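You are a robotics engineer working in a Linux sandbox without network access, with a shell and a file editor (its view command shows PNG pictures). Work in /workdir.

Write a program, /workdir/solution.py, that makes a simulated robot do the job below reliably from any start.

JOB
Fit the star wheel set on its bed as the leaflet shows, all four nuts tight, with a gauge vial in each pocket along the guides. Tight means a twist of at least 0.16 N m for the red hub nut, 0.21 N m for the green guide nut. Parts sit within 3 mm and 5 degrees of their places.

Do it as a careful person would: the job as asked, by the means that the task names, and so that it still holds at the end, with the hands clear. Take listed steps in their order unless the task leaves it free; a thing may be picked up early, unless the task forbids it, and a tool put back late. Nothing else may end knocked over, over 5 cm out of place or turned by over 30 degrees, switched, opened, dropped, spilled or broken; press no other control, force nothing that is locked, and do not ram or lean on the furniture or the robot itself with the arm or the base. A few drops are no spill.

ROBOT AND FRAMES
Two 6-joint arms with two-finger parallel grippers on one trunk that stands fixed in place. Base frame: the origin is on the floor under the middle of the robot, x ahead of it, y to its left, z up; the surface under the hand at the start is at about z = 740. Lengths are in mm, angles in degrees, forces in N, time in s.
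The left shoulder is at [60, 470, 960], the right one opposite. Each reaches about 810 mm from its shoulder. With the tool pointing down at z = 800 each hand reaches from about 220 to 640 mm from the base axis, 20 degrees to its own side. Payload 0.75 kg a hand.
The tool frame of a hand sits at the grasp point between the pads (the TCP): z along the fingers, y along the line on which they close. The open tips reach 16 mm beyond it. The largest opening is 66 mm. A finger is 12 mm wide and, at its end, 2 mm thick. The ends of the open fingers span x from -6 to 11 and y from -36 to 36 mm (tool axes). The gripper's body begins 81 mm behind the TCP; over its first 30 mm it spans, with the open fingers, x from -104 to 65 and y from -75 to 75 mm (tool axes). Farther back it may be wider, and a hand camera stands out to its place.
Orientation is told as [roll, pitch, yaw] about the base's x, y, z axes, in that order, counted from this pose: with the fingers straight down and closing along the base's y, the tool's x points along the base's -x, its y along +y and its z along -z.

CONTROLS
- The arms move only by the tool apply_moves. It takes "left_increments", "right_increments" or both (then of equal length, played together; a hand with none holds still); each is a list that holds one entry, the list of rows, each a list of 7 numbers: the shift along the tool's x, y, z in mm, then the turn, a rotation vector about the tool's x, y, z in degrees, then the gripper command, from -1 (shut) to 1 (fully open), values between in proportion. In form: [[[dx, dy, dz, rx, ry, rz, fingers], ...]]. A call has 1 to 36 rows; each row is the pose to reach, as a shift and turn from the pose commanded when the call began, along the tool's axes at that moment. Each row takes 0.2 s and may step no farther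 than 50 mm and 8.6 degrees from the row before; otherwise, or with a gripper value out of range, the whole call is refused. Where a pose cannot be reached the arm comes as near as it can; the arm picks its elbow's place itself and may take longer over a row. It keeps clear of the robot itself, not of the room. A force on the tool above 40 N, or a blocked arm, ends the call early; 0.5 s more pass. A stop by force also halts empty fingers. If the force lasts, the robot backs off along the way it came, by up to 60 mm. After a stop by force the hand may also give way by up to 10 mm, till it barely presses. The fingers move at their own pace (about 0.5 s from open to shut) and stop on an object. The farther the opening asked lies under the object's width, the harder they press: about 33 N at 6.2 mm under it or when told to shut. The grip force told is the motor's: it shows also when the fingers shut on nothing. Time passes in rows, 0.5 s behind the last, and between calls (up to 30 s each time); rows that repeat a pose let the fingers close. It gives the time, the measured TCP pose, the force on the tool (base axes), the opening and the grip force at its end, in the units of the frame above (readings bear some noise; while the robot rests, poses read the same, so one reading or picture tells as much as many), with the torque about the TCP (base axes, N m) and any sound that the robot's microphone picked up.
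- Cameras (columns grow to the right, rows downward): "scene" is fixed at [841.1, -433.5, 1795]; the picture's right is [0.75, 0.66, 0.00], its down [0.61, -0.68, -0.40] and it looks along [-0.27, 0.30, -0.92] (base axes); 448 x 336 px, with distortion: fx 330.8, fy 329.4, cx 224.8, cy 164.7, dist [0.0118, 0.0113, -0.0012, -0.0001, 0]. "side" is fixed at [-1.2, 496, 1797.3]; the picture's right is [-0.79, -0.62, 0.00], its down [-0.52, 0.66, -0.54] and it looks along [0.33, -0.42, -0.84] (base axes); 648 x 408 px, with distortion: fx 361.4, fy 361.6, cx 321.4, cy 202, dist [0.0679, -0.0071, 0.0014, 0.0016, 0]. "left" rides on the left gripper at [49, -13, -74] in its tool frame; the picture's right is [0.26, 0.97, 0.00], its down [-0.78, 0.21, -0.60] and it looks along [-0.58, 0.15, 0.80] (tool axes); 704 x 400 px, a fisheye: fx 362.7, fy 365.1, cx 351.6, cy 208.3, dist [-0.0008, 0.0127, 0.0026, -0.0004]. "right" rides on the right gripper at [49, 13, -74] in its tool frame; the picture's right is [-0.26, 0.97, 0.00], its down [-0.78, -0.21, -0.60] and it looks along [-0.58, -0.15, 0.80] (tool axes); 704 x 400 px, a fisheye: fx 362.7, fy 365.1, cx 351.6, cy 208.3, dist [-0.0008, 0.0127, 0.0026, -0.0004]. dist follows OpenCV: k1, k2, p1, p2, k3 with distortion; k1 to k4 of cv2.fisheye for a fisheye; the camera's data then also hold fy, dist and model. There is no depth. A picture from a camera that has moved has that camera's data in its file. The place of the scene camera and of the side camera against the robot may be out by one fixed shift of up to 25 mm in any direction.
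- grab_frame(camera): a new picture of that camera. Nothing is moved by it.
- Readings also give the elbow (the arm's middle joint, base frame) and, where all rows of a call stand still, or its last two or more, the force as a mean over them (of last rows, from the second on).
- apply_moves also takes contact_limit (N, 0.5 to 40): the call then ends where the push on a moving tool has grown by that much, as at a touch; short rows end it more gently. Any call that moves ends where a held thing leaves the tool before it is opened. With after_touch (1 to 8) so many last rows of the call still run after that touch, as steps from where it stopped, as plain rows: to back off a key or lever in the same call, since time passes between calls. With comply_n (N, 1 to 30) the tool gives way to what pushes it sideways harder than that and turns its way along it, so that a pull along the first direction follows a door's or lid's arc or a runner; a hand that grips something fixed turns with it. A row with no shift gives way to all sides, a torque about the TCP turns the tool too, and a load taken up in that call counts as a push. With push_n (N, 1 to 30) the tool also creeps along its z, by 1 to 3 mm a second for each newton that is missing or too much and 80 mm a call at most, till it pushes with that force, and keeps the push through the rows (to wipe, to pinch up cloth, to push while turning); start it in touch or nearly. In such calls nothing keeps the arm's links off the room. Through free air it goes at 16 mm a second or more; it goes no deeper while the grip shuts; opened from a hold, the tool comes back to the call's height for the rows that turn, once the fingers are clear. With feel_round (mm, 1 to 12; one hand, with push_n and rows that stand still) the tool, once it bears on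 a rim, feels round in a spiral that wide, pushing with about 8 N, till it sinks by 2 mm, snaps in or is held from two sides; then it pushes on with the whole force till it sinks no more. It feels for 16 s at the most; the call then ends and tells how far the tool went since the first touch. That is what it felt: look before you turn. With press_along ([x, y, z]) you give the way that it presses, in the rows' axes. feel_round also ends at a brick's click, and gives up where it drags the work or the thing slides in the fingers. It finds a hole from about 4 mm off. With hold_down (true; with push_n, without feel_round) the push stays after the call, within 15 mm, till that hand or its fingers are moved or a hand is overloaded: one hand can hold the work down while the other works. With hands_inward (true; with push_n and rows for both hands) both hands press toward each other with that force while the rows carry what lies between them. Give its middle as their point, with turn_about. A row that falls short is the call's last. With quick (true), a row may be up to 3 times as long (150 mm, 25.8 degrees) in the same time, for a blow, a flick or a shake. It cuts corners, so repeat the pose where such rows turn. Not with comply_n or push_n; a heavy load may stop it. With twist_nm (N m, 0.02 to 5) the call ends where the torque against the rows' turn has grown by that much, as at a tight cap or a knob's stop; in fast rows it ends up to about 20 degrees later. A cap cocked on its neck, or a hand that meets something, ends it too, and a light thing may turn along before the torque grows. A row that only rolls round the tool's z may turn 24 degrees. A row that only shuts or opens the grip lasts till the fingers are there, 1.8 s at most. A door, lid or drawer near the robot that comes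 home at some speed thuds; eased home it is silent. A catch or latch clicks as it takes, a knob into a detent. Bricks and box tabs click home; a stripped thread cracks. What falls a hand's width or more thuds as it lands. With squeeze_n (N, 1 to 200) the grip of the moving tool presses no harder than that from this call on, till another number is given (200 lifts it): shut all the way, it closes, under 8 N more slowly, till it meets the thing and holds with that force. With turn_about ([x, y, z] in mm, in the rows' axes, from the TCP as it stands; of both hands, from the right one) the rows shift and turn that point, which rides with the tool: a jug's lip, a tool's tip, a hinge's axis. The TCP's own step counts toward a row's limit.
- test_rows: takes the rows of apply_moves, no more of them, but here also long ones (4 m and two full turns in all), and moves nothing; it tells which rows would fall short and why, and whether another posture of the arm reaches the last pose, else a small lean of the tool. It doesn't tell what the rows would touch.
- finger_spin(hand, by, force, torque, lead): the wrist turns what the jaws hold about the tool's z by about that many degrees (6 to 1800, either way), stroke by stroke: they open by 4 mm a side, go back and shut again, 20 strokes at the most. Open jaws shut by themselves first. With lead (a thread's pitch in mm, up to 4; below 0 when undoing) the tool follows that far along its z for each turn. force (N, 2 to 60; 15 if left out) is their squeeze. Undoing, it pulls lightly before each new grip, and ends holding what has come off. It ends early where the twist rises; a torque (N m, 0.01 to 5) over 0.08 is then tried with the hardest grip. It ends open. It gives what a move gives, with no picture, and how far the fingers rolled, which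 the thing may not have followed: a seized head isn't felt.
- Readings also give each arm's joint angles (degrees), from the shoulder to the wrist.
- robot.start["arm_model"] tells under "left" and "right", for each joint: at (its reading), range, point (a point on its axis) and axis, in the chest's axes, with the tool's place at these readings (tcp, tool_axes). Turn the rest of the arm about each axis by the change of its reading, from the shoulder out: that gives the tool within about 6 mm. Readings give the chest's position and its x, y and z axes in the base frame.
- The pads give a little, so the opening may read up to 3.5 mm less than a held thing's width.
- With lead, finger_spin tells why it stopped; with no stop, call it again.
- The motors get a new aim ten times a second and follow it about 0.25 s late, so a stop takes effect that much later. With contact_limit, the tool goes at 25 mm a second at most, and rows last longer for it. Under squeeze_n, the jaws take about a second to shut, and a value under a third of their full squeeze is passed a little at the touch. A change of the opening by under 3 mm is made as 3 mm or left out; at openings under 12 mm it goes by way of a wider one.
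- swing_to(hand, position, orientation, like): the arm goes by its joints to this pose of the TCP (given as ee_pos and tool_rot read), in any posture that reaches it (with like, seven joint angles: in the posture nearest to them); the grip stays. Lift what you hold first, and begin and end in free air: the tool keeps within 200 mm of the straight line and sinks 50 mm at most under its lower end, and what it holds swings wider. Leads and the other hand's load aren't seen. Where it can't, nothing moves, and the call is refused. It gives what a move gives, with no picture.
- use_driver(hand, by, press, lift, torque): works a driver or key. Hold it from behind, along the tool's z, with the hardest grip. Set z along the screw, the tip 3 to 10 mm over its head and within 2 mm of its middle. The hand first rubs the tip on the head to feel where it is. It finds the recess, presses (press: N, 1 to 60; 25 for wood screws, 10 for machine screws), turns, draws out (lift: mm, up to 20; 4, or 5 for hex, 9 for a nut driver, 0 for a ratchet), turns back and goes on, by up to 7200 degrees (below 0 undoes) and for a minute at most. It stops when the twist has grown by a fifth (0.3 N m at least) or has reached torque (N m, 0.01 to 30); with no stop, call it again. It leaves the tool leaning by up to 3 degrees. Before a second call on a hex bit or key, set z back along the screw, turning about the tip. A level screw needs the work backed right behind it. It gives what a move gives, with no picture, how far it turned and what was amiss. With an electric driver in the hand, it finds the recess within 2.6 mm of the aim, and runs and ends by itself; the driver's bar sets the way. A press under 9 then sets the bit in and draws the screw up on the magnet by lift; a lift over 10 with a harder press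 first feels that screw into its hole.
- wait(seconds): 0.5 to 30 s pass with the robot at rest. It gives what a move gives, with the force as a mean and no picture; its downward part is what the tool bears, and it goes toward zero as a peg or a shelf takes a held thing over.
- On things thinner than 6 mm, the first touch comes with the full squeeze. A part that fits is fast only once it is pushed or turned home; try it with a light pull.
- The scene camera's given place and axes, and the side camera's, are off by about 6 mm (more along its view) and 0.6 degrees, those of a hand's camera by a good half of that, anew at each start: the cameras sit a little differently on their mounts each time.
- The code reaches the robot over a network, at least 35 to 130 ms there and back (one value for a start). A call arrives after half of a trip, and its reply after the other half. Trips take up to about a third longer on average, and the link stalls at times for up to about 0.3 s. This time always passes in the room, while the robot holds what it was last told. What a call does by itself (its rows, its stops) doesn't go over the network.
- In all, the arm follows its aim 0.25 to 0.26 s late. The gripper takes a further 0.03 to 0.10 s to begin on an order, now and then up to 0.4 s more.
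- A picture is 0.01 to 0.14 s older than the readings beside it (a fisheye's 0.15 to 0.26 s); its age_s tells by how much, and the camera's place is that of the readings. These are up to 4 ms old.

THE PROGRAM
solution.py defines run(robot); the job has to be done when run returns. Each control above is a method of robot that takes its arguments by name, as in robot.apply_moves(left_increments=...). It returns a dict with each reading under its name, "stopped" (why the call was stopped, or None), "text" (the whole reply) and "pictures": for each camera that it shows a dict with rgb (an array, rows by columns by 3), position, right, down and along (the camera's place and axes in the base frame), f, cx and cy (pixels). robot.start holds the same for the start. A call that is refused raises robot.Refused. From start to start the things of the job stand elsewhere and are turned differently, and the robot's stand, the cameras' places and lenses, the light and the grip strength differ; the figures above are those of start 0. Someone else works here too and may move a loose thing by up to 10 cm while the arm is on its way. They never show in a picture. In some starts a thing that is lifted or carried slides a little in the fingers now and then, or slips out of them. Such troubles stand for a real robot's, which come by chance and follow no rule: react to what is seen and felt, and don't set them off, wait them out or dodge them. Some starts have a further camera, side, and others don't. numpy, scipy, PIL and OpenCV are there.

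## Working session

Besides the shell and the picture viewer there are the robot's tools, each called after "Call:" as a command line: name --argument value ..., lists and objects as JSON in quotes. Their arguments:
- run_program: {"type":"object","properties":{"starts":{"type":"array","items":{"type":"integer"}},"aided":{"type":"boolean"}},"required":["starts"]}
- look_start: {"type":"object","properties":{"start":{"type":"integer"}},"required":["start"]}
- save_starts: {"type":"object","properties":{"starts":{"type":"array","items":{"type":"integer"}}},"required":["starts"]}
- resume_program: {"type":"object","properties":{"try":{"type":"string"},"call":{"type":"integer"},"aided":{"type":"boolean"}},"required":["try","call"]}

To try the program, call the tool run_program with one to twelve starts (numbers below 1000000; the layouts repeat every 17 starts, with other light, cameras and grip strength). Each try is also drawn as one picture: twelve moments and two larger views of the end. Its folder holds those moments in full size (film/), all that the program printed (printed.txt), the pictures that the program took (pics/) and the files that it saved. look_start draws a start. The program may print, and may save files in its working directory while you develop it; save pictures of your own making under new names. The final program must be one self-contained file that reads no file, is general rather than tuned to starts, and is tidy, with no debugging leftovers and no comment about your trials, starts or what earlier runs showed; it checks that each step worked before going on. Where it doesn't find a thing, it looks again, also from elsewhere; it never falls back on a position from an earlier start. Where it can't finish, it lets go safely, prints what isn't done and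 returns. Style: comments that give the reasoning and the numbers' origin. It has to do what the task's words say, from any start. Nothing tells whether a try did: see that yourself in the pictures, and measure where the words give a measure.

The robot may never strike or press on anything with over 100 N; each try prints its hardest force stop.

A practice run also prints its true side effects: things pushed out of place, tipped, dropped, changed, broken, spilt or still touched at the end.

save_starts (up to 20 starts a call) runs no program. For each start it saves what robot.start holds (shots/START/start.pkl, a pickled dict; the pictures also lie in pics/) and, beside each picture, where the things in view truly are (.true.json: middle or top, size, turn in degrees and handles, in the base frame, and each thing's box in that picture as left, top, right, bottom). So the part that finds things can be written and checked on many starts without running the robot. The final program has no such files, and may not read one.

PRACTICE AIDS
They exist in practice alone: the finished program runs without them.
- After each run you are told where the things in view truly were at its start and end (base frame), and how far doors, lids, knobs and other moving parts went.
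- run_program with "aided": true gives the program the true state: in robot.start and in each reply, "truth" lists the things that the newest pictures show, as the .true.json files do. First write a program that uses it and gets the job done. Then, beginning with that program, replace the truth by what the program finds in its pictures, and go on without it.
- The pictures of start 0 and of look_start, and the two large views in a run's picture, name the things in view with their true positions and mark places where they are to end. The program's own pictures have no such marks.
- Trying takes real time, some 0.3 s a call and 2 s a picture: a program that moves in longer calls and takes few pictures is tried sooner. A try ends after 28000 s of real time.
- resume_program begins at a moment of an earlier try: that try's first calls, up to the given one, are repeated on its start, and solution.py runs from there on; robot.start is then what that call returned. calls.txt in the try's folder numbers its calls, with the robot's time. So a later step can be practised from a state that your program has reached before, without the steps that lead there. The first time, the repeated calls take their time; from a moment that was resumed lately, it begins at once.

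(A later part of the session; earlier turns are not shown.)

```bash
cd /workdir && wc -l src/*.py && cat src/94_tightening.py
```

```text
    16 src/00_head.py
   101 src/10_geometry.py
   109 src/20_shapes.py
   193 src/30_vision.py
    85 src/40_parts.py
    66 src/45_kinematics.py
    88 src/50_belief.py
   248 src/60_arm.py
   150 src/70_world.py
    81 src/75_room.py
   206 src/80_plans.py
    18 src/85_seats.py
   175 src/90_handling.py
   213 src/91_survey.py
   119 src/92_threading.py
   214 src/94_tightening.py
   167 src/98_job.py
  2249 total


class Tightening:
    """Runs a nut down by drawing a finger back along its side, then grips it and swivels the hand.

    No wrist gets over the bed to spin a nut; at the middle post the fingertips just reach its axis.
    A stance is how far beyond that axis the fingertips go, and the hand's lean there.
    """

    GAP = 5.0  # between the nut and each finger as they pass it
    HEIGHT = 19.5  # of the fingertips on the nut, whose lobes stand from 10 to 23 mm
    RUN = 7.5  # a nut goes down by six turns of 1.25 mm
    WAIST = 2700.0  # N mm for each degree that the waist is held back, by the force readings
    TIPS = np.array([FINGER[-1, 1], 0, FINGER[-1, 0]])  # between the leaning fingers' foremost corners

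    def __init__(self, handling, nut, seat):
        self.handling, self.world, self.nut = handling, handling.world, nut
        self.radius, self.bottom = nut.kind.radius, seat.place[2, 3] - self.RUN
        self.back = -self.radius - 3.5
        self.arm = self.world.nearest_arm(nut.pose()[:3, 3])
        self.azimuth = self.arm.azimuth_to(nut.pose()[:3, 3])
        self.stance = None

    def height(self):
        """How far the nut has yet to go down."""
        return self.nut.local[2, 3] - self.bottom

    def tool(self, out, up=0.0, aside=0.0, stance=None):
        """The pose with the fingertips so far beyond the nut's axis.

        Drawn back, the hand stands steeper, which lifts its camera over the next post.
        """
        far, lean = stance or self.stance
        spot = self.nut.pose()[:3, 3] + about(2, self.azimuth) @ (out, aside, self.HEIGHT + up)
        return tool_for(self.TIPS, spot, self.azimuth, np.interp(out, (self.back, far), (lean - 7, lean)))

    def offset(self, tool=None):
        """Of the fingertips from where they belong on the nut's axis: ahead, to the left and up."""
        tool = self.arm.tool.pose() if tool is None else tool
        return about(2, -azimuth_of(tool)) @ (moved(tool, self.TIPS) - self.nut.pose()[:3, 3] - self.HEIGHT * Z)

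    def take_stance(self, opening, price, steepest, asides):
        """Chooses the stance by price(reach, readings) and by the room, and goes behind the nut."""
        arm, down = self.arm, -max(self.height(), 0)
        clutter, cloud = self.world.clutter(self.nut), hand_cloud(arm, opening)
        stances = [(far, lean) for far in range(-11, 13) for lean in range(steepest, 68)]
        costs = [price(stance[0], arm.reading_for(np.array([self.tool(out, down, 0, stance) for out in (stance[0], self.back)])))
                 for stance in stances]
        self.stance, least = None, np.inf
        for cost, stance in sorted(zip(costs, stances)):
            if cost < least:
                spots = [(stance[0], 0), (stance[0], 6)] + [(self.back, aside) for aside in asides]
                cost += clutter.crowding(cloud, [self.tool(out, down, aside, stance) for out, aside in spots])
                if cost < least:
                    self.stance, least = stance, cost
        if not self.stance:
            raise Trouble(f"no hand gets at the {self.nut.kind.name}")
        if length(self.offset()) > 80:
            self.handling.clear_for(arm)
            self.handling.travel(arm, self.lookout())
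        arm.set_grip(opening)

    def lookout(self):
        """From lower down, the lobes don't show how the nut is turned."""
        return self.tool(self.back - 22, 42)

    def look(self, tool):
        """Looks at the nut from this pose, and gives its yaw."""
        for _ in range(3):
            self.arm.glide(tool, step=8)
            view = self.arm.look()
            for thing in self.world.stack():
                if thing is not self.nut:
                    self.world.observe(self.arm, view, thing)
            if self.world.observe_turned(self.arm, view, self.nut, 0.45):
                return yaw_of(self.nut.local)
            self.nut.doubt((0.2, 0.2, 1, 0.2, 0.2, 0))
            tool = shifted(tool, 6 * Z)
        self.nut.seat = None
        raise Trouble(f"the {self.nut.kind.name} is not seen on its stud")

    def rub(self, force, dip):
        """Three strokes of the right finger; each turns the nut by one of its six faces.

        The waist is soft: aimed beyond the nut, it presses the finger on with a steady force.
        """
        out = self.arm.path(self.tool(self.stance[0], dip), step=7)
        pull = np.array(self.arm.path(self.tool(self.back, -dip), step=5, start=out[-1]))
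        lever = length((self.nut.pose() - self.arm.shoulder)[:2, 3])
        bias = np.eye(6)[0] * (force * lever / self.WAIST + math.degrees(self.GAP / lever))
        press = spaced([out[-1], out[-1] + bias, out[-1] + bias], 0.3 if dip else 1.5)
        release = spaced([pull[-1] + bias, pull[-1] + bias, pull[-1]], 1.5)
        self.arm.follow([*out, *press, *(pull + bias), *release] * 3)

    def run_down(self):
        def price(far, reads):
            # The shoulder may stick 1.5 degrees short of its end.
            return 0.3 * strain(reads + 1.5 * np.eye(6)[1]).sum() - 0.8 * far if reads[:, 4].min() > 8 else np.inf

        self.take_stance(2 * (self.radius + self.GAP), price, 36, (0, 18, 35))
        self.look(self.lookout())
        self.look(self.tool(self.back))
        heights, force = [np.inf, np.inf, self.height()], 3.0
        while len(heights) < 45:
            # Until its thread has caught, a nut is easily flicked off: it is stroked softly and downward.
            self.rub(force, dip=1.5 * (force < 8))
            self.nut.doubt((0, 0, 0.7, 0, 0, 0))
            self.look(self.tool(self.back))
            heights.append(self.height())
            # Six strokes should have been good for 1.25 mm.
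            if force < 8:
                force = min(force + 1.7, 8)
            elif heights[-3] - heights[-1] < 0.45:
                if heights[-1] < 1.3:
                    return
                force = min(force + 1.5, 12.5)
        raise Trouble(f"the {self.nut.kind.name} does not run down")

    def swivel(self, start, by):
        """Readings that swivel the hand about the nut's axis, as far as there is room.

        The shoulder stays, since it moves in jerks; the forearm rolls, up to 66 degrees.
        """
        arm, path = self.arm, [start]
        clutter, (points, margins) = self.world.clutter(self.nut), hand_cloud(arm, arm.opening)
        tool = arm.tool_at(start)
        centre = np.r_[self.nut.pose()[:2, 3], moved(tool, self.TIPS)[2]]
        pivot = moved(inverse(tool), centre) * (1, 0, 1)
        room = min(1.2, (clutter.distance(moved(tool, points)) / margins).min() - 0.1)
        for angle in np.linspace(0, by, 1 + round(2 * abs(by)))[1:]:
            goal = tool_for(pivot, moved(tool, pivot), azimuth_of(tool) + angle, 180 - tilt_of(arm.tool_at(path[-1])))
            read = arm.solve(goal, path[-1], pivot, sideways=0.1, upward=0.2, lean=30, swivel=0.5, shoulder=0.002)
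            if abs(read[3]) > max(66, abs(start[3])) or (clutter.distance(moved(arm.tool_at(read), points)) / margins).min() < room:
                break
            path.append(np.r_[read[0], start[1], read[2:]])
        return spaced([start, *path[3:-1:3], path[-1]], (3, 2, 3, 9, 7, 9))

    def turn_of(self, read):
        return wrap(azimuth_of(self.arm.tool_at(read)) - self.azimuth)

    def stand_for_twist(self, depth):
        """Takes a stance no deeper than this; gives its readings and the ends of the swivel from there."""
        def price(far, reads):
            # The wrist's bend gives the swivel its range.
            return (0.1 * strain(reads).sum() - 0.3 * min(reads[0, 4], 36) - 0.15 * far - 1.2 * min(far, 1)
                    if reads[:, 4].min() > 8 and far <= depth else np.inf)

        self.take_stance(2 * self.radius + 5, price, 28, (0,))
        straight = self.arm.reading_for(self.tool(self.stance[0]))
        return straight, *(self.turn_of(self.swivel(straight, by)[-1]) for by in (-30, 28))

    def embrace(self, goal):
        """Puts the open fingers on both sides of the nut; if the shoulder sticks, by the other joints."""
        arm = self.arm
        arm.glide(self.tool(self.back), step=8)
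        arm.glide(goal, step=5)
        for _ in range(4):
            ahead, _, up = self.offset() - self.offset(goal)
            if abs(up) < 1.5 and (abs(ahead) < 0.9 or self.stance[0] > 2):
                break
            arm.follow([arm.solve(goal, arm.read, self.TIPS, sideways=0.2, upward=0.2, lean=3, swivel=0.5, shoulder=0.002)], fine=True)

    def twist(self, start, flat):
        """Grips the nut from these readings and swivels the hand; gives what that is worth as a proof."""
        arm, opening, proof = self.arm, self.arm.grip, 0
        self.embrace(arm.tool_at(start))
        ahead, _, up = self.offset()
        if ahead > -9 and abs(up) < 3:
            # The full squeeze on a green nut, and as much twist on the red one.
            arm.set_grip(0, squeeze_n=450 / self.radius)
            first = self.turn_of(arm.read)
            if arm.opening > self.nut.kind.width - 7:
                with reported():  # with the joints' friction, a fingertip's push may read as 40 N
                    arm.follow(self.swivel(arm.read, -26))
            last, narrowed = self.turn_of(arm.read), self.nut.kind.width - arm.opening
            # The hand has to turn by some degrees before the pads' give is taken up.
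            if first - last > 5.5:
                by_pads = narrowed < 1.2 and flat - first < 24 and flat - last > 6.5
                by_tip = 1.2 <= narrowed < 10 and 28 < flat - last < 56
                proof = by_pads / 2 + by_tip / 4
            self.nut.local = self.nut.local @ upright(0, 0, 0, (last - first) / 2)
            arm.set_grip(opening)
        arm.glide(self.tool(self.back), step=6)
        return proof

    def tighten(self):
        """Turns the nut on until it withstands two twists by the pads, or four by a fingertip.

        The pads lie flat on it when they point 30 degrees off a lobe.  Swivelled a little past
        that they give over 0.4 N m, since the nut cannot lag without parting them; short of it
        they slip.  Where the hand cannot swivel so far, it grips shallowly instead, with the left
        fingertip behind a lobe.  That pushes with some 25 N at 12 mm from the axis.
        """
        self.stand_for_twist(9)
        mark, proof = self.look(self.lookout()), 0
        for _ in range(40):
            straight, least, most = self.stand_for_twist(9)
            lowest = max(least + 8, most - 45)
            flat = lowest + (yaw_of(self.nut.pose()) - 30 - self.azimuth - lowest) % 60
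            if flat > most + 21:
                straight, least, most = self.stand_for_twist(np.clip(-1 - self.radius * heading(flat - 30)[1], -7, -2))
            proof += self.twist(self.swivel(straight, min(max(flat - 3, least + 16), most))[-1], flat)
            yaw = self.look(self.lookout())
            # A sighting may be off by 2 degrees, and even a tight nut creeps a little.
            if abs(wrap(yaw - mark, 60)) > 2 + 2 * proof:
                mark, proof = yaw, 0
            if proof >= 1:
                return
        raise Trouble(f"the {self.nut.kind.name} does not get tight")

    def run(self):
        self.run_down()
        self.tighten()
        self.handling.rise(self.arm)
```

```bash
cd /workdir && cat src/91_survey.py && cat src/98_job.py
```

```text
# ---------------------------------------------------------------------------------------------
# Finding the things.  The fixed cameras show a spacer 6 pixels wide and are often behind an arm,
# so the hands' cameras are used.
# ---------------------------------------------------------------------------------------------

class Overhead:
    """A picture laid flat on the table, where each kind's footprint can be searched for."""

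    CELL, REACH = 2.0, 480.0
    # A kind's range of hues, or whether it is lighter (1) or darker (-1) than the grey table;
    # and the heights at which it shows that over its whole footprint.
    LOOKS = {"bed": (1, (-1,)), "wheel": (1, (9,)), "collar": (-1, (1, 11)), "guide": ((195, 245), (1, 9)),
             "vial": ((14, 39), (3, 42)), "red nut": ((-20, 12), (11, 22)), "green nut": ((100, 165), (11, 22)),
             "spacer": ((41, 75), (1, 11))}

    def __init__(self, view, camera):
        self.view, self.camera = view, camera
        line = np.arange(-400, 400, self.CELL)
        self.cells = np.stack(np.meshgrid(line, line), -1) + camera[:2, 3]
        pixels, seen = self.plane(TABLE)
        # Dividing by the table's colour takes out the camera's cast and the light's.
        balanced = view.smooth / np.median(view.at(view.smooth, pixels[seen]), 0)
        self.hue, self.saturation, self.value = cv2.split(cv2.cvtColor(balanced, cv2.COLOR_RGB2HSV))

    def plane(self, z):
        """The pixel of each cell at this height, and whether the picture shows it."""
        points = moved(inverse(self.camera), np.dstack([self.cells, np.full(self.cells.shape[:2], z)]))
        pixels = self.view.pixels(points).astype(np.float32)
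        return pixels, self.view.open_at(pixels) & (np.linalg.norm(points, axis=-1) < self.REACH) & (points[..., 2] > 0)

    def paint(self, kind):
        """How much each pixel looks like a kind."""
        colour = self.LOOKS[kind.name][0]
        if colour in (1, -1):
            return colour * np.log(self.value + 0.05)
        return ((self.saturation > 0.35) & ((self.hue - colour[0]) % 360 < colour[1] - colour[0])).astype(np.float32)

    def blobs(self, kind):
        """Points along the rays of sight through the patches of a kind's colour."""
        mask = cv2.morphologyEx((self.paint(kind) * ~self.view.blind).astype(np.uint8), cv2.MORPH_CLOSE, np.ones((3, 3)))
        _, _, sizes, middles = cv2.connectedComponentsWithStats(mask)
        # At the camera's reach a spacer covers 140 pixels.
        return [moved(self.camera, np.outer(np.arange(60, self.REACH), self.view.rays(middle)))
                for size, middle in zip(sizes[1:, cv2.CC_STAT_AREA], middles[1:]) if size > 140]

    def places(self, kind, z):
        """Where things of a kind seem to stand on the level z, the likeliest first."""
        heights = self.LOOKS[kind.name][1]
        planes, paint = [self.plane(z + height) for height in heights], self.paint(kind)
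        flat = np.min([cv2.remap(paint, pixels, None, cv2.INTER_LINEAR) for pixels, _ in planes], 0)
        seen = cv2.erode(np.all([seen for _, seen in planes], 0).astype(np.uint8), np.ones((5, 5)))
        # Only the slopes' directions count, so that a faint whole outline beats a strong piece of one.
        slopes = np.gradient(cv2.GaussianBlur(flat, (0, 0), 1)) * seen
        slopes /= np.hypot(*slopes) + 0.015
        half = math.ceil(kind.radius / self.CELL) + 4
        line = np.arange(-half, half + 1) * self.CELL
        grid = np.stack(np.meshgrid(line, line, heights[-1]), -1)[:, :, 0]
        # Turned by half a step, the rim moves by one cell and a half.
        yaws = np.arange(0, kind.period or 1, math.degrees(3 * self.CELL / kind.radius))
        scores = []
        for yaw in yaws:
            inside = np.clip(0.5 - kind.shape.distance(grid @ about(2, yaw)) / (2 * self.CELL), 0, 1)
            wanted = np.array(np.gradient(inside))
            scores.append(sum(cv2.filter2D(slope, -1, kernel) for slope, kernel in zip(slopes, wanted)) / np.hypot(*wanted).sum())
        best, turns = np.max(scores, 0), np.argmax(scores, 0)
        peaks = np.argwhere((best > 0.3) & (best == cv2.dilate(best, np.ones((11, 11)))))
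        return [upright(*self.cells[i, j], z, yaws[turns[i, j]]) for i, j in sorted(peaks, key=lambda at: -best[tuple(at)])]


def shown(arm, view, thing):
    """The share of a thing that is in the picture and clear of the fingers."""
    return view.open_at(view.pixels(moved(inverse(arm.camera.pose()) @ thing.pose(), thing.shape.edges[::9, :3]))).mean()


class Survey:
    # Each round's lines of sight: their azimuths for the left arm, and the distances along them
    # from the shoulder.  The second round looks between the lines of the first.
    ROUNDS = (((-48, (620, 490)), (-66, (500, 390)), (-42, (330,)), (-12, (310, 440, 570))),
              ((-30, (660, 540, 410, 290)), (-58, (300, 440, 570)), (2, (600, 470, 340))))

    def __init__(self, handling):
        self.handling, self.world = handling, handling.world
        self.given_up = set()

    def calibrate(self, arm):
        """Looks at the bed from several postures, which tells by how much the joints read off."""
        bed, seen = self.world.bed, 0
        for distance, lean, swivel in ((300, 0, 0), (170, 35, 0), (150, 40, -25), (150, 30, 25), (120, 45, 0)):
            with reported():
                self.handling.face(arm, moved(bed.pose(), (-15, 0, 10)), distance, lean, swivel)
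                seen += bool(self.world.observe(arm, arm.look(), bed, 0.45))
        return seen >= 3

    def find_bed(self):
        world, bed = self.world, self.world.bed
        for x, y in ((600, 0), (500, 0), (550, 200), (550, -200)):
            for arm in world.arms:
                self.handling.face(arm, np.array([x, y, TABLE]), 300, 0)
                view = arm.look()
                places = Overhead(view, arm.camera.pose()).places(bed.kind, TABLE + PLATE)[:6]
                if places:
                    # The plate alone fits either way round, with half of the contour; with the posts it is 0.7.
                    places += [place @ upright(sum(PLATE_ENDS), 0, 0, 180) for place in places]
                    world.enter(bed, None, places[0], (20, 20, 0.5, 0.05, 0.05, 5))
                    if (world.observe(arm, view, bed, 0.6, [inverse(places[0]) @ place for place in places])
                            and all(self.calibrate(each) for each in world.arms)):
                        return
                    world.lose(bed)
        raise Trouble("the bed is not found")

    def has_room(self, thing, place):
        """Whether a thing could have this place without being inside another."""
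        return (self.world.clutter(thing).distance(moved(place, thing.shape.edges[::9, :3]), table=False) < 0).mean() < 0.1

    def confirm(self, arm, view, part):
        """Keeps a part that was entered on a guess only if the picture bears it out."""
        world = self.world
        # Shadows and the like get up to 0.45 of a contour on to edges, parts 0.7 or more.  But a
        # piece of a contour doesn't tell whether its part stands or lies.
        if not (world.observe_turned(arm, view, part, 0.6) and self.has_room(part, part.pose())
                and (shown(arm, view, part) > 0.9 or not self.may_tumble(part))):
            world.lose(part)

    def may_tumble(self, part):
        """All parts stand at first; later one may have slipped from the fingers."""
        return self.world.area is not None and part.kind.name in ("vial", "red nut", "green nut", "spacer")

    def spot_fallen(self, arm, view, part, ray):
        """Enters a part that lies on a ray of sight in whatever way, on the table or on something else."""
        world, kind = self.world, part.kind
        room = world.clutter().distance(ray)
        room = room[:np.argmax(room < 0)]

        def put(axes):
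            depth = -((kind.shape.edges[:, :3] - kind.height / 2 * Z) @ axes[2]).min()
            middle = ray[np.flatnonzero(room > depth - 0.5).max(initial=0)]
            world.enter(part, None, pose(middle, axes) @ pose(-kind.height / 2 * Z), (4, 4, 2, 1, 1, 8))
            return self.has_room(part, part.pose())

        def share(axes):
            found = put(axes) and world.match(arm, view, part)[0]
            return found.support.mean() + 0.04 * axes[2, 2] if found else 0

        # The red nut also comes to rest on the rim of its foot and its lobes.
        tilts = {"red nut": (46, 90, 180), "green nut": (90, 180)}.get(kind.name, (90,))
        stands = [about(2, yaw) for yaw in range(0, kind.period or 1, 20)]
        stands += [on_side(yaw, tilt) for tilt in tilts for yaw in range(0, 60 if tilt == 180 else 360, 20)]
        put(max(stands, key=share))
        self.confirm(arm, view, part)

    def spot(self, arm, view):
        """Enters the missing parts that a picture shows."""
        world, overhead = self.world, Overhead(view, arm.camera.pose())
        for kind in KINDS.values():
            def wanted():
                return next((part for part in world.missing if part.kind is kind), None)

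            for ray in overhead.blobs(kind) if wanted() and self.may_tumble(wanted()) else []:
                # Such a ray may pass through a known spacer's bore.
                known = Clutter([thing for thing in world.things if thing.kind is kind])
                if wanted() and known.distance(ray, table=False).min() > 5:
                    self.spot_fallen(arm, view, wanted(), ray)
            places = [place for place in overhead.places(kind, TABLE) if self.has_room(wanted(), place)] if wanted() else []
            for place in places[:kind.count + 3]:
                part = wanted()
                if part and self.has_room(part, place):
                    world.enter(part, None, place, (6, 6, 0.4, 0.05, 0.05, 3))
                    self.confirm(arm, view, part)

    def scan(self, arm, point, distance=230, swivel=0):
        """Looks at a point of the table: checks on the loose parts in view, and finds missing ones."""
        world = self.world
        with reported():
            self.handling.face(arm, np.r_[point[:2], TABLE], distance, 0, swivel)
        view = arm.look()
        world.observe(arm, view, world.bed)
        for thing in sorted(world.loose(), key=lambda thing: length(thing.pose()[:2, 3] - point[:2])):
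            part_shown = shown(arm, view, thing)
            if part_shown > 0.5 and length(thing.middle() - arm.camera.pose()[:3, 3]) < 400:
                thing.stir((1.5, 1.5, 0, 0, 0, 1))
                if world.observe_turned(arm, view, thing) == 0 and part_shown > 0.8:
                    world.lose(thing)
        if world.missing:
            self.spot(arm, view)

    def sweep(self, lines):
        for arm in self.world.arms[::-1]:
            for azimuth, distances in lines:
                for distance in distances:
                    if self.world.missing:
                        self.scan(arm, arm.shoulder[:3, 3] + distance * heading(azimuth * arm.sign))

    def search(self, again=False):
        """Looks for the missing parts: first around where they were last, then all over the table."""
        world = self.world
        if set(world.missing) <= self.given_up and not again:
            return
        for thing in list(world.missing) if world.area is not None else []:
            last = thing.pose()[:3, 3]
            arm = world.nearest_arm(last)
            for ahead, swivel in ((0, 0), (-90, -30), (-90, 30), (60, 0)):
                if thing in world.missing:
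                    self.scan(arm, last + ahead * heading(arm.azimuth_to(last)), 230, swivel)
        for lines in self.ROUNDS:
            self.sweep(lines)
        self.given_up = set(world.missing)

    def check_on(self, arm, part):
        """Before the hand goes down among the parts, it sees that they are where they were."""
        self.scan(arm, part.middle() - 30 * heading(arm.azimuth_to(part.middle())), 170 + 0.6 * part.kind.radius)
        self.search()


# ---------------------------------------------------------------------------------------------
# The job.
# ---------------------------------------------------------------------------------------------

class Job:
    TRIES = 9  # for each seat

    def __init__(self, robot):
        self.world = World(robot)
        self.handling = Handling(self.world)
        self.survey = Survey(self.handling)
        self.left = seats()

    def get_bearings(self):
        world = self.world
        for arm in world.arms:
            world.find_fingers(arm, View(world.robot.start["pictures"][arm.side]))
        for _ in range(3):
            with reported():
                self.survey.find_bed()
                self.survey.search()
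                world.mark_area()
                return True
        return False

    def plan(self, seat, whim):
        """The best route of any part for a seat.  One that sticks above the seat has to come off first."""
        parts = [part for part in self.world.things if part.kind is seat.kind and not part.seat]
        routes = [Route(self.world, part, seat, whim) for part in [part for part in parts if part.parent] or parts]
        routes = [route for route in routes if route.target]
        if not routes:
            raise Trouble(f"no hand gets a {seat.kind.name} there" if parts else f"no {seat.kind.name} is found")
        return min(routes, key=lambda route: route.cost)

    def fetch(self, seat, whim):
        """Gets a part into a hand that can take it straight to a seat, and gives that route."""
        world = self.world
        for _ in range(6):
            route = self.plan(seat, whim)
            if route.origin:
                if route.part in world.loose():
                    self.survey.check_on(route.origin.best(route.hold)[0], route.part)
                    route = self.plan(seat, whim)
                self.handling.take(route)
                route = self.plan(seat, whim)
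            if route.target is route.goal and not route.part.is_upset():
                return route
            self.handling.relay(route)
        raise Trouble(f"no hand gets a {seat.kind.name} there")

    def inspect(self, part, seat, heights):
        """Looks for a part at these heights over a seat, from up to three sides; gives its height or None."""
        world, place = self.world, self.world.bed.pose() @ seat.place
        arm = min(world.arms, key=lambda arm: length((arm.tool.pose() - place)[:3, 3]))
        yaws = (0, 20, -20) if part.kind.period == 60 else (0,)
        part.stir((0, 0, 1.5, 0, 0, 8 * (len(yaws) > 1)))
        for swivel in (0, 25, -25):
            self.handling.face(arm, place[:3, 3], 130, swivel=swivel)
            view = arm.look()
            for thing in world.stack():
                if thing is not part:
                    world.observe(arm, view, thing)
            if world.observe(arm, view, part, 0.5, [upright(0, 0, height, yaw) for height in heights for yaw in yaws]):
                return part.local[2, 3] - seat.place[2, 3]
        return None

    def check_seat(self, part, seat):
        """Sees whether a part that was left over a seat is on it, sticks above it, or has fallen off."""
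        def set_on_seat():
            self.world.enter(part, bed, bed.pose() @ seat.place @ upright(0, 0, 0, yaw_of(part.local)), SEATED)

        bed = self.world.bed
        height = self.inspect(part, seat, (0, 4))
        if height is None or height > 2:
            set_on_seat()
            height = self.inspect(part, seat, np.arange(-8 * ("nut" in part.kind.name), seat.entry, 4))
        if height is None:
            self.world.lose(part)
            raise Trouble(f"{seat.name} is not seen on its seat")
        if height > (4.5 if "nut" in part.kind.name else 2.5):
            raise Trouble(f"{seat.name} sticks {height:.0f} mm above its seat")
        if height > -2.5:  # only a nut that is partly run down lies lower
            set_on_seat()
        part.seat = seat

    def free_hands(self, seat):
        """After a trouble: lifts the hands clear, and puts back what one of them holds."""
        world = self.world
        for arm in world.arms:
            arm.rest()
            part, place = arm.held, world.bed.pose() @ seat.place
            if part and arm.holds():
                with reported():
                    self.handling.rise(arm)
            if part and (not arm.holds() or part.pose()[2, 3] < CLEAR - 25):
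                # It has slipped out or is wedged.  Over its seat it may well slide down by itself.
                if length((part.pose() - place)[:2, 3]) < 10:
                    self.handling.let_go(arm, world.bed, place, SEATED)
                else:
                    self.handling.let_go(arm, None, part.pose(), RESTING)
                    world.lose(part)
            elif part and part.source is not None:
                self.handling.set_down(arm, lambda: part.source)
            elif not part:
                if arm.grip == 0:
                    arm.set_grip(min(arm.opening + GAPE, OPEN))
                self.handling.rise(arm)

    def fill(self, seat, whim):
        world = self.world
        for part in list(world.things):
            if part.parent is world.bed and not part.seat:
                with reported():
                    self.check_seat(part, seat)
        part = next((part for part in world.things if part.seat is seat), None)
        if not part:
            self.survey.search(again=all(part.seat or part.kind is not seat.kind for part in world.things))
            route = self.fetch(seat, whim)
            part = route.part
            Threading(self.handling, route, seat).run()
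            self.check_seat(part, seat)
        if "nut" in part.kind.name:
            Tightening(self.handling, part, seat).run()

    def complete(self, seat):
        for tries in range(self.TRIES):
            with reported():
                if tries:
                    self.free_hands(seat)
                self.fill(seat, whim=max(0, tries - 1))
                return True
        return False

    def review(self):
        """Looks the whole set over from both sides; gives the seats whose parts are not seen on them."""
        world = self.world
        # The other parts are shut in by now, and largely hidden.
        unseen = {part for part in world.stack() if part.kind.name in ("vial", "red nut", "green nut")}
        for swivel in (0, 30, -30):
            for arm in world.arms:
                if unseen:
                    self.handling.face(arm, moved(world.bed.pose(), 30 * X + 30 * Z), 150, 30, swivel)
                    view = arm.look()
                    unseen -= {thing for thing in world.stack() if world.observe(arm, view, thing, 0.4)}
        return [part.seat for part in world.things if part in unseen]

    def run(self):
        if self.get_bearings():
            while self.left and self.complete(self.left[0]):
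                self.left.pop(0)
        if not self.left:
            with reported():
                for seat in self.review():
                    print(f"{seat.name} was fitted, but is not seen at the last look")
        else:
            print("not done:", ", ".join(seat.name for seat in self.left))
            with reported():
                self.free_hands(self.left[0])
        for arm in self.world.arms:
            with reported():
                self.handling.park(arm)


def run(robot):
    Job(robot).run()
```

```bash
cd /workdir && cat src/90_handling.py src/70_world.py src/50_belief.py
```

```text
# ---------------------------------------------------------------------------------------------
# Taking a part, carrying it and leaving it.
# ---------------------------------------------------------------------------------------------

RESTING = np.array([2.0, 2.0, 0.3, 0.1, 0.1, 3.0])  # how unsure a part is that was left on the table


def over(tool, place):
    """The pose straight above, at which a part that has this place is clear of everything."""
    return shifted(tool, (CLEAR - place[2, 3]) * Z)


class Handling:
    def __init__(self, world):
        self.world = world

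    def travel(self, arm, tool, roll=0.0):
        """Swings to a pose, as much higher as it takes to pass over everything."""
        world, first, last = self.world, arm.read, arm.reading_for(tool, roll)
        if np.isnan(last).any():
            raise Trouble(f"a place is too far for the {arm.side} arm")
        points = hand_cloud(arm, arm.opening)[0][::3]
        if arm.held:
            points = np.vstack([points, moved(arm.held.local, arm.held.shape.edges[::10, :3])])
        clutter = world.clutter(arm.held)
        # Leaning back by more than 20 degrees, the upper arm can meet the side wall.
        for raised in np.outer(np.clip((0, 4, 8, 14, 22), 0, max(0, min(first[1], last[1]) + 20)), np.eye(6)[1]):
            rooms = [clutter.distance(moved(arm.tool_at(read - raised), points)).min() for read in np.linspace(first, last, 25)]
            if min(rooms) > 20:
                break
        corners = (first - raised, last - raised, last) if raised.any() else (last,)
        for corner in corners:
            (arm.carry if arm.held else arm.swing)(corner)

    def park(self, arm):
        """Takes a hand up and back on its own side, out of the other's way."""
        tool = pose(arm.shoulder[:3, 3] + (280, 0, 20), tool_axes(0, 10))
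        if length(arm.tool.pose()[:3, 3] - tool[:3, 3]) > 60:
            self.travel(arm, tool)

    def clear_for(self, arm):
        for other in self.world.arms:
            if other is not arm:
                self.park(other)

    def go_over(self, arm, tool, place):
        self.clear_for(arm)
        self.travel(arm, over(tool, place), arm.reading_for(tool)[3])

    def lookout(self, arm, point, distance, lean=20, swivel=0.0):
        """The pose that points the camera at a point, leaning no more than it takes to get there."""
        tools, prices = [], []
        for more, beyond in product(range(0, 58 - lean, 6), (0, 30, 60, 100, -30, -60, -100)):
            away = max(distance, (CLEAR + 25 - point[2]) / heading(lean + more)[0])
            azimuth = arm.azimuth_to(point)
            # This far ahead of the fingers' line lies the middle of what they leave of the picture.
            tools.append(tool_for((33 - 0.3 * away, 0, away), point + beyond * heading(azimuth), azimuth + swivel, lean + more))
            prices.append(0.002 * more + 0.1 * abs(beyond))
        reads = arm.reading_for(np.array(tools))
        # For a mere look, the elbow is kept well bent.
        return tools[np.argmin(np.maximum(strain(reads), 1) + 0.1 * np.fmax(32 - reads[:, 2], 0) + prices)]

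    def face(self, arm, point, distance, lean=20, swivel=0.0):
        self.clear_for(arm)
        self.travel(arm, self.lookout(arm, point, distance, lean, swivel))
        if arm.grip < OPEN and not arm.held:
            arm.set_grip(OPEN)

    def watch(self, witness, point, arm, tools):
        """Points one hand's camera at a point, clear of the other hand at these poses; tells if that worked."""
        cloud = hand_cloud(arm, arm.opening)[0]
        busy, cloud = KDTree(np.vstack([moved(tool, cloud) for tool in tools])), hand_cloud(witness, OPEN)[0]
        for distance, swivel in product((140, 170, 200, 230), (0, 15, -15, 30, -30)):
            tool = self.lookout(witness, point, distance, swivel=swivel)
            if busy.query(moved(tool, cloud))[0].min() > 50:
                with reported():
                    witness.set_grip(OPEN)
                    self.travel(witness, tool)
                    return True
        return False

    def see_held(self, arm, slip, things=(), witnesses=()):
        """Looks at some things and at the held part, which may have slid by about slip mm.

        Tells whether that part is seen; None if it is hidden.
        """
        world, part = self.world, arm.held
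        views = {each: each.look() for each in (*witnesses, arm)}
        if not arm.holds():
            raise Trouble(f"the {part.kind.name} is not in the fingers")
        for each, thing in product(views, things):
            world.observe(each, views[each], thing)
        # The pads leave it free to slide between them and to tip about the closing line.
        grasp, play = inverse(part.local), unsure(part.kind, (1, 0.1, 1, 0.3, 2, 0.5))
        pivot = upright(*moved(grasp, PAD), azimuth_of(grasp))
        part.doubt(slip * play, pivot=pivot)
        tips = [pivot @ pose(axes=about(1, tip)) @ inverse(pivot) for tip in (0, 7, -7, 15, -15, 25, -25)]
        # Among others of its colour, a vial shows as little as 0.4 of its contour.
        share = world.observe_anew(arm, views[arm], part, 0.35, max(0.6, 0.85 * part.share), tips, 3 * play, pivot)
        part.share = max(part.share, share or 0)
        for each in witnesses:
            world.observe(each, views[each], part, 0.55)
        return None if share is None else share > 0

    def take(self, route):
        world, part, kind = self.world, route.part, route.part.kind
        arm, grasp, way = route.origin.best(route.hold)

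        def goal():
            return part.pose() @ way @ grasp

        self.go_over(arm, goal(), part.pose())
        arm.set_grip(kind.width + GAPE)
        seen = False
        for approach in (afar, close_by):
            arm.glide(approach(goal()), step=20)
            view = arm.look()
            for doubt in (0.3, 3.0):
                part.stir((doubt, doubt, 0, 0, 0, doubt))
                share = world.observe(arm, view, part)
                if share != 0:
                    break
            if share == 0 or not (share or seen or approach is afar):
                if part.parent is None:
                    world.lose(part)
                raise Trouble(f"the {kind.name} is not where it was")
            seen = bool(share)
        arm.glide(shifted(goal(), 3 * Z), step=6)
        arm.glide(goal(), fine=True)
        arm.trim(goal(), PAD, within=0.7)
        tool, place = arm.tool.pose(), part.pose() @ way
        if length(moved(tool, PAD) - moved(goal(), PAD)) > 6:
            raise Trouble(f"the {arm.side} hand does not get to the {kind.name}")
        # Closing, the fingers push the part to their middle.
        aside = moved(inverse(tool), goal()[:3, 3])[1]
        part.source, part.share = None if part.parent or part.is_upset() else tool, 0.0
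        world.enter(part, arm.tool, shifted(place, -aside * tool[:3, 1]), (0.3, 0.3, 0.3, 0.3, 0.3, 2))
        arm.held = part
        arm.set_grip(0, squeeze_n=200)
        arm.glide(over(arm.tool.pose(), place))
        if not self.see_held(arm, 1.5):
            raise Trouble(f"the {kind.name} does not lie in the fingers as it should")

    def rise(self, arm):
        """Takes the hand straight up until it, and what it holds, is clear of everything."""
        low = min(frame.pose()[2, 3] for frame in (arm.tool, arm.held) if frame) - (0 if arm.held else 25)
        if low < CLEAR - 10:
            arm.glide(shifted(arm.tool.pose(), (CLEAR - low) * Z), step=15)

    def let_go(self, arm, parent, place, sigma):
        part, arm.held = arm.held, None
        self.world.enter(part, parent, place, sigma)
        arm.set_grip(part.kind.width + GAPE)
        self.rise(arm)

    def set_down(self, arm, aim):
        """Leaves the held part on the table; aim gives the tool's pose there, but for its height."""
        part = arm.held

        def goal(height):
            lowest = moved(aim() @ part.local, part.shape.edges[:, :3])[:, 2].min()
            return shifted(aim(), (TABLE + height - lowest) * Z)

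        self.go_over(arm, goal(0), pose(TABLE * Z))
        self.see_held(arm, 1.0)
        arm.glide(goal(12), step=15)
        # The table's height is known to 2 mm or so, and the arm gives as much to 4 N.
        arm.glide(goal(-2.5), step=3, fine=True)
        self.let_go(arm, None, resting(part.kind, part.pose()), RESTING)

    def relay(self, route):
        arm, _, way = route.target.best(route.hold)
        self.set_down(arm, lambda: route.target.place @ way @ inverse(route.part.local))


# ---------------------------------------------------------------------------------------------
# The things on the table, and keeping track of them.
# ---------------------------------------------------------------------------------------------

# period: the turn after which a part looks the same (0: round).  The fingers take it where it is
# width wide, with their pads at the height grip and their tips no lower than floor.
Kind = namedtuple("Kind", "name shape count height radius period width grip floor")
KINDS = {kind.name: kind for kind in (
    Kind("bed", BED, 1, SHAFT_TOP, 166, 360, 0, 0, 0),
    Kind("guide", GUIDE, 2, 10, 100, 360, 26, 0, 1.8),
    Kind("wheel", WHEEL, 2, 22, 64, 90, 44, 0, 12.3),
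    Kind("vial", VIAL, 4, 62, 15, 0, 19.6, 58, 52.5),
    Kind("red nut", RED_NUT, 1, 26, 21.5, 60, 37, 18, 0),
    Kind("green nut", GREEN_NUT, 3, 26, 14.7, 60, 25, 20, 0),
    Kind("spacer", SPACER, 3, 12, 10, 0, 20, 10.5, 2.3),
    Kind("collar", COLLAR, 1, 12, 21, 0, 42, 0, 2.3))}


def unsure(kind, sigma):
    """A round part's turn about its axis can't be seen, and so isn't doubted."""
    return np.array(sigma) * [1, 1, 1, 1, 1, 1 if kind.period else 0.01]


class Thing(Frame):
    def __init__(self, belief, kind):
        super().__init__(belief, None, pose(), np.zeros(6))
        self.kind, self.shape = kind, kind.shape
        self.seat = None  # until it is fitted
        self.source = None  # the tool's pose when it took this part from the table
        self.share = 0.0  # the most of its contour that has lain on edges since then

    def middle(self):
        return moved(self.pose(), self.shape.edges[:, :3].mean(0))

    def is_upset(self):
        return tilt_of(self.pose()) > 30

    def stir(self, sigma):
        """Adds a doubt along and about the room's axes."""
        self.doubt(sigma if self.is_upset() else unsure(self.kind, sigma), pivot=pose(axes=self.pose()[:3, :3].T))


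class World:
    def __init__(self, robot):
        self.robot, self.belief = robot, Belief()
        self.arms = [Arm(robot, self.belief, side) for side in ("left", "right")]
        self.things = []  # those whose place is known
        self.missing = [Thing(self.belief, kind) for kind in KINDS.values() for _ in range(kind.count)]
        self.bed = self.missing[0]
        self.area = None  # the outline of where the set was found: there is table for sure

    def enter(self, thing, parent, place, sigma):
        thing.put(parent, place)
        thing.stir(sigma)
        if thing in self.missing:
            self.missing.remove(thing)
            self.things.append(thing)

    def lose(self, thing):
        """The thing keeps its last place, for the search to begin at."""
        thing.put(None, thing.pose())
        thing.seat = None
        if thing in self.things:
            self.things.remove(thing)
            self.missing.append(thing)

    def nearest_arm(self, point):
        return min(self.arms, key=lambda arm: length(arm.shoulder[:2, 3] - point[:2]))

    def stack(self):
        return [self.bed] + [thing for thing in self.things if thing.seat]

    def loose(self):
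        return [thing for thing in self.things if thing.parent is None and thing is not self.bed]

    def clutter(self, but=None):
        return Clutter([thing for thing in self.things if thing is not but])

    def mark_area(self):
        points = np.vstack([moved(thing.pose(), thing.shape.edges[:, :3]) for thing in self.things])
        self.area = cv2.convexHull(points[:, :2].astype(np.float32))

    def on_table(self, points):
        return all(cv2.pointPolygonTest(self.area, point, False) >= 0 for point in points[:, :2].tolist())

    def spots(self, spacing):
        (x0, y0), (x1, y1) = self.area[:, 0].min(0), self.area[:, 0].max(0)
        return [(x, y) for x in np.arange(x0 + 20, x1, spacing) for y in np.arange(y0 + 20, y1, spacing)]

    def match(self, arm, view, thing, shape=None):
        """Fits a thing where it is believed to be.  Gives the fit, and the slopes and root to adopt it by."""
        back = inverse(arm.camera.pose())
        blockers = [(other.shape, back @ other.pose()) for other in self.things if other is not thing and shape is None]
        for hand in self.arms:
            if length((hand.tool.pose() - thing.pose())[:3, 3]) < (45 if hand is arm else 150) or thing is hand.held:
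                # Outlines right beside the fingers are wanted: they tell how deep a part sits in them.
                view = view.whole if hand is arm else view
                blockers.append((Fingers(hand.opening), back @ hand.tool.pose()))
        # Blur and glare move an outline by some 0.6 pixels, so a small thing's size tells its distance badly.
        sight = inverse(back @ thing.pose())[:3, 3]
        depth = 0 * Z if shape else sight * 0.6 * length(sight) / (view.focal[0] * thing.kind.radius)
        slopes = self.belief.slopes(arm.camera, thing)
        root = self.belief.root(slopes, depth)
        return fit(view, shape or thing.shape, back @ thing.pose(), root, blockers), slopes, root

    def observe(self, arm, view, thing, least=0.5, changes=(np.eye(4),), shape=None):
        """Corrects the belief by what a picture shows of a thing, which may have undergone one of some changes.

        Gives the share of its contour that lies on edges: 0 if under least, None if it is out of view.
        """
        start, best, share = thing.local, None, None
        for change in changes:
            thing.local = start @ change
            found, *terms = self.match(arm, view, thing, shape)
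            if found:
                share = share or 0.0
                # 22 is what six standard normal numbers' squares exceed once in a thousand times.
                if found.support.mean() > max(least, share) and found.state @ found.state < 22:
                    best, share = (thing.local, found, *terms), found.support.mean()
        thing.local = best[0] if best else start
        if best:
            self.belief.adopt(*best[1:])
        return share

    def observe_anew(self, arm, view, thing, least, usual, changes, sigma, pivot=np.eye(4)):
        """Tries some changes only if less than the usual share fits, and takes one only if it does clearly better."""
        share = self.observe(arm, view, thing, least)
        if share is None or share > usual:
            return share
        cover = self.belief.cover.copy()
        thing.doubt(sigma, pivot=pivot)
        better = self.observe(arm, view, thing, max(0.5, least, share + 0.08), changes)
        if not better:
            self.belief.cover = cover
        return better or share

    def observe_turned(self, arm, view, thing, least=0.5):
        """Tries the turns that are easily mistaken: a nut's lobes, a wheel's hole and a guide's ends show little."""
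        if thing.kind.name == "guide":
            changes = [upright(0, 0, 0, yaw) for yaw in range(-60, 61, 12)]
            return self.observe_anew(arm, view, thing, least, 0.78, changes, (1, 1, 0, 0, 0, 4))
        yaws = {60: (0, 20, -20), 90: (0, 45)}.get(thing.kind.period, (0,))
        thing.doubt((0, 0, 0, 0, 0, 8 * (thing.kind.period == 60)))
        return self.observe(arm, view, thing, least, [upright(0, 0, 0, yaw) for yaw in yaws])

    def find_fingers(self, arm, view):
        """Sets the camera's mount right by the fingertips in a picture."""
        return self.observe(arm, view, arm.tool, 0.8, shape=Fingers(arm.opening))


# ---------------------------------------------------------------------------------------------
# What is believed: a tree of frames (arms, cameras, bed, parts) under one Kalman filter.  The
# joints read some degrees off, so every sighting corrects the arm as well as the thing seen.
# ---------------------------------------------------------------------------------------------

class Belief:
    # No sighting is better than the shapes are known: mm, then degrees.
    FLOOR = np.array([0.1, 0.1, 0.1, 0.05, 0.05, 0.05])

    def __init__(self):
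        self.frames = []
        self.cover = np.zeros((0, 0))  # the covariance of all frames' errors, six numbers each

    def enrol(self, frame):
        self.frames.append(frame)
        self.cover = np.pad(self.cover, (0, 6))
        return slice(len(self.cover) - 6, len(self.cover))

    def slopes(self, camera, thing):
        """How each error of the belief shows in the thing's pose as the camera sees it."""
        slopes, place = np.zeros((6, len(self.cover))), thing.pose()
        for frame, sign in ((thing, 1), (camera, -1)):
            while frame:
                slopes[:, frame.slot] += sign * frame.effect(place)
                frame = frame.parent
        return slopes

    def root(self, slopes, depth):
        """The root of a sighting's covariance; the sighting itself may be off by the shift depth."""
        return np.linalg.cholesky(slopes @ self.cover @ slopes.T + np.diag(self.FLOOR ** 2) + np.pad(np.outer(depth, depth), (0, 3)))

    def adopt(self, found, slopes, root):
        gain = np.linalg.solve(root, slopes @ self.cover).T
        self.cover = self.cover - gain @ (np.eye(6) - np.linalg.inv(found.information)) @ gain.T
        change = gain @ found.state
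        for frame in self.frames:
            frame.correct(change[frame.slot])


class Frame:
    """A pose on a parent frame (None: the room), unsure by sigma along and about its own axes."""

    def __init__(self, belief, parent, local, sigma):
        self.belief, self.slot = belief, belief.enrol(self)
        self.parent, self.local = parent, local
        self.doubt(sigma, kept=0)

    def pose(self):
        return self.parent.pose() @ self.local if self.parent else self.local

    def put(self, parent, place):
        """Hangs the frame on another parent, without any doubt; place is its pose in the room."""
        self.parent, self.local = parent, inverse(parent.pose()) @ place if parent else place
        self.doubt(np.zeros(6), kept=0)

    def doubt(self, sigma, kept=1.0, pivot=np.eye(4)):
        """Keeps this share of the frame's error so far, and adds one about a pose on the frame."""
        cover, root = self.belief.cover, leverage(pivot) * sigma
        cover[self.slot] *= kept
        cover[:, self.slot] *= kept
        cover[self.slot, self.slot] += root @ root.T

    def effect(self, place):
        """How this frame's error shifts and turns a pose that rides on it, in that pose's axes."""
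        return leverage(inverse(place) @ self.pose())

    def correct(self, error):
        self.local = self.local @ nudge(error)


class Joints(Frame):
    """An arm's links.  Their error is the six amounts by which the joints read too little."""

    def __init__(self, belief, base, sigma):
        self.read, self.offsets = np.zeros(6), np.zeros(6)
        super().__init__(belief, base, None, sigma)

    def pose(self, read=None):
        return self.parent.pose() @ links((self.read if read is None else read) + self.offsets)[2]

    def effect(self, place):
        place = inverse(self.parent.pose()) @ place
        return np.kron(np.eye(2), place[:3, :3].T) @ rates(self.read + self.offsets, place[:3, 3])

    def correct(self, error):
        self.offsets = self.offsets + error
```

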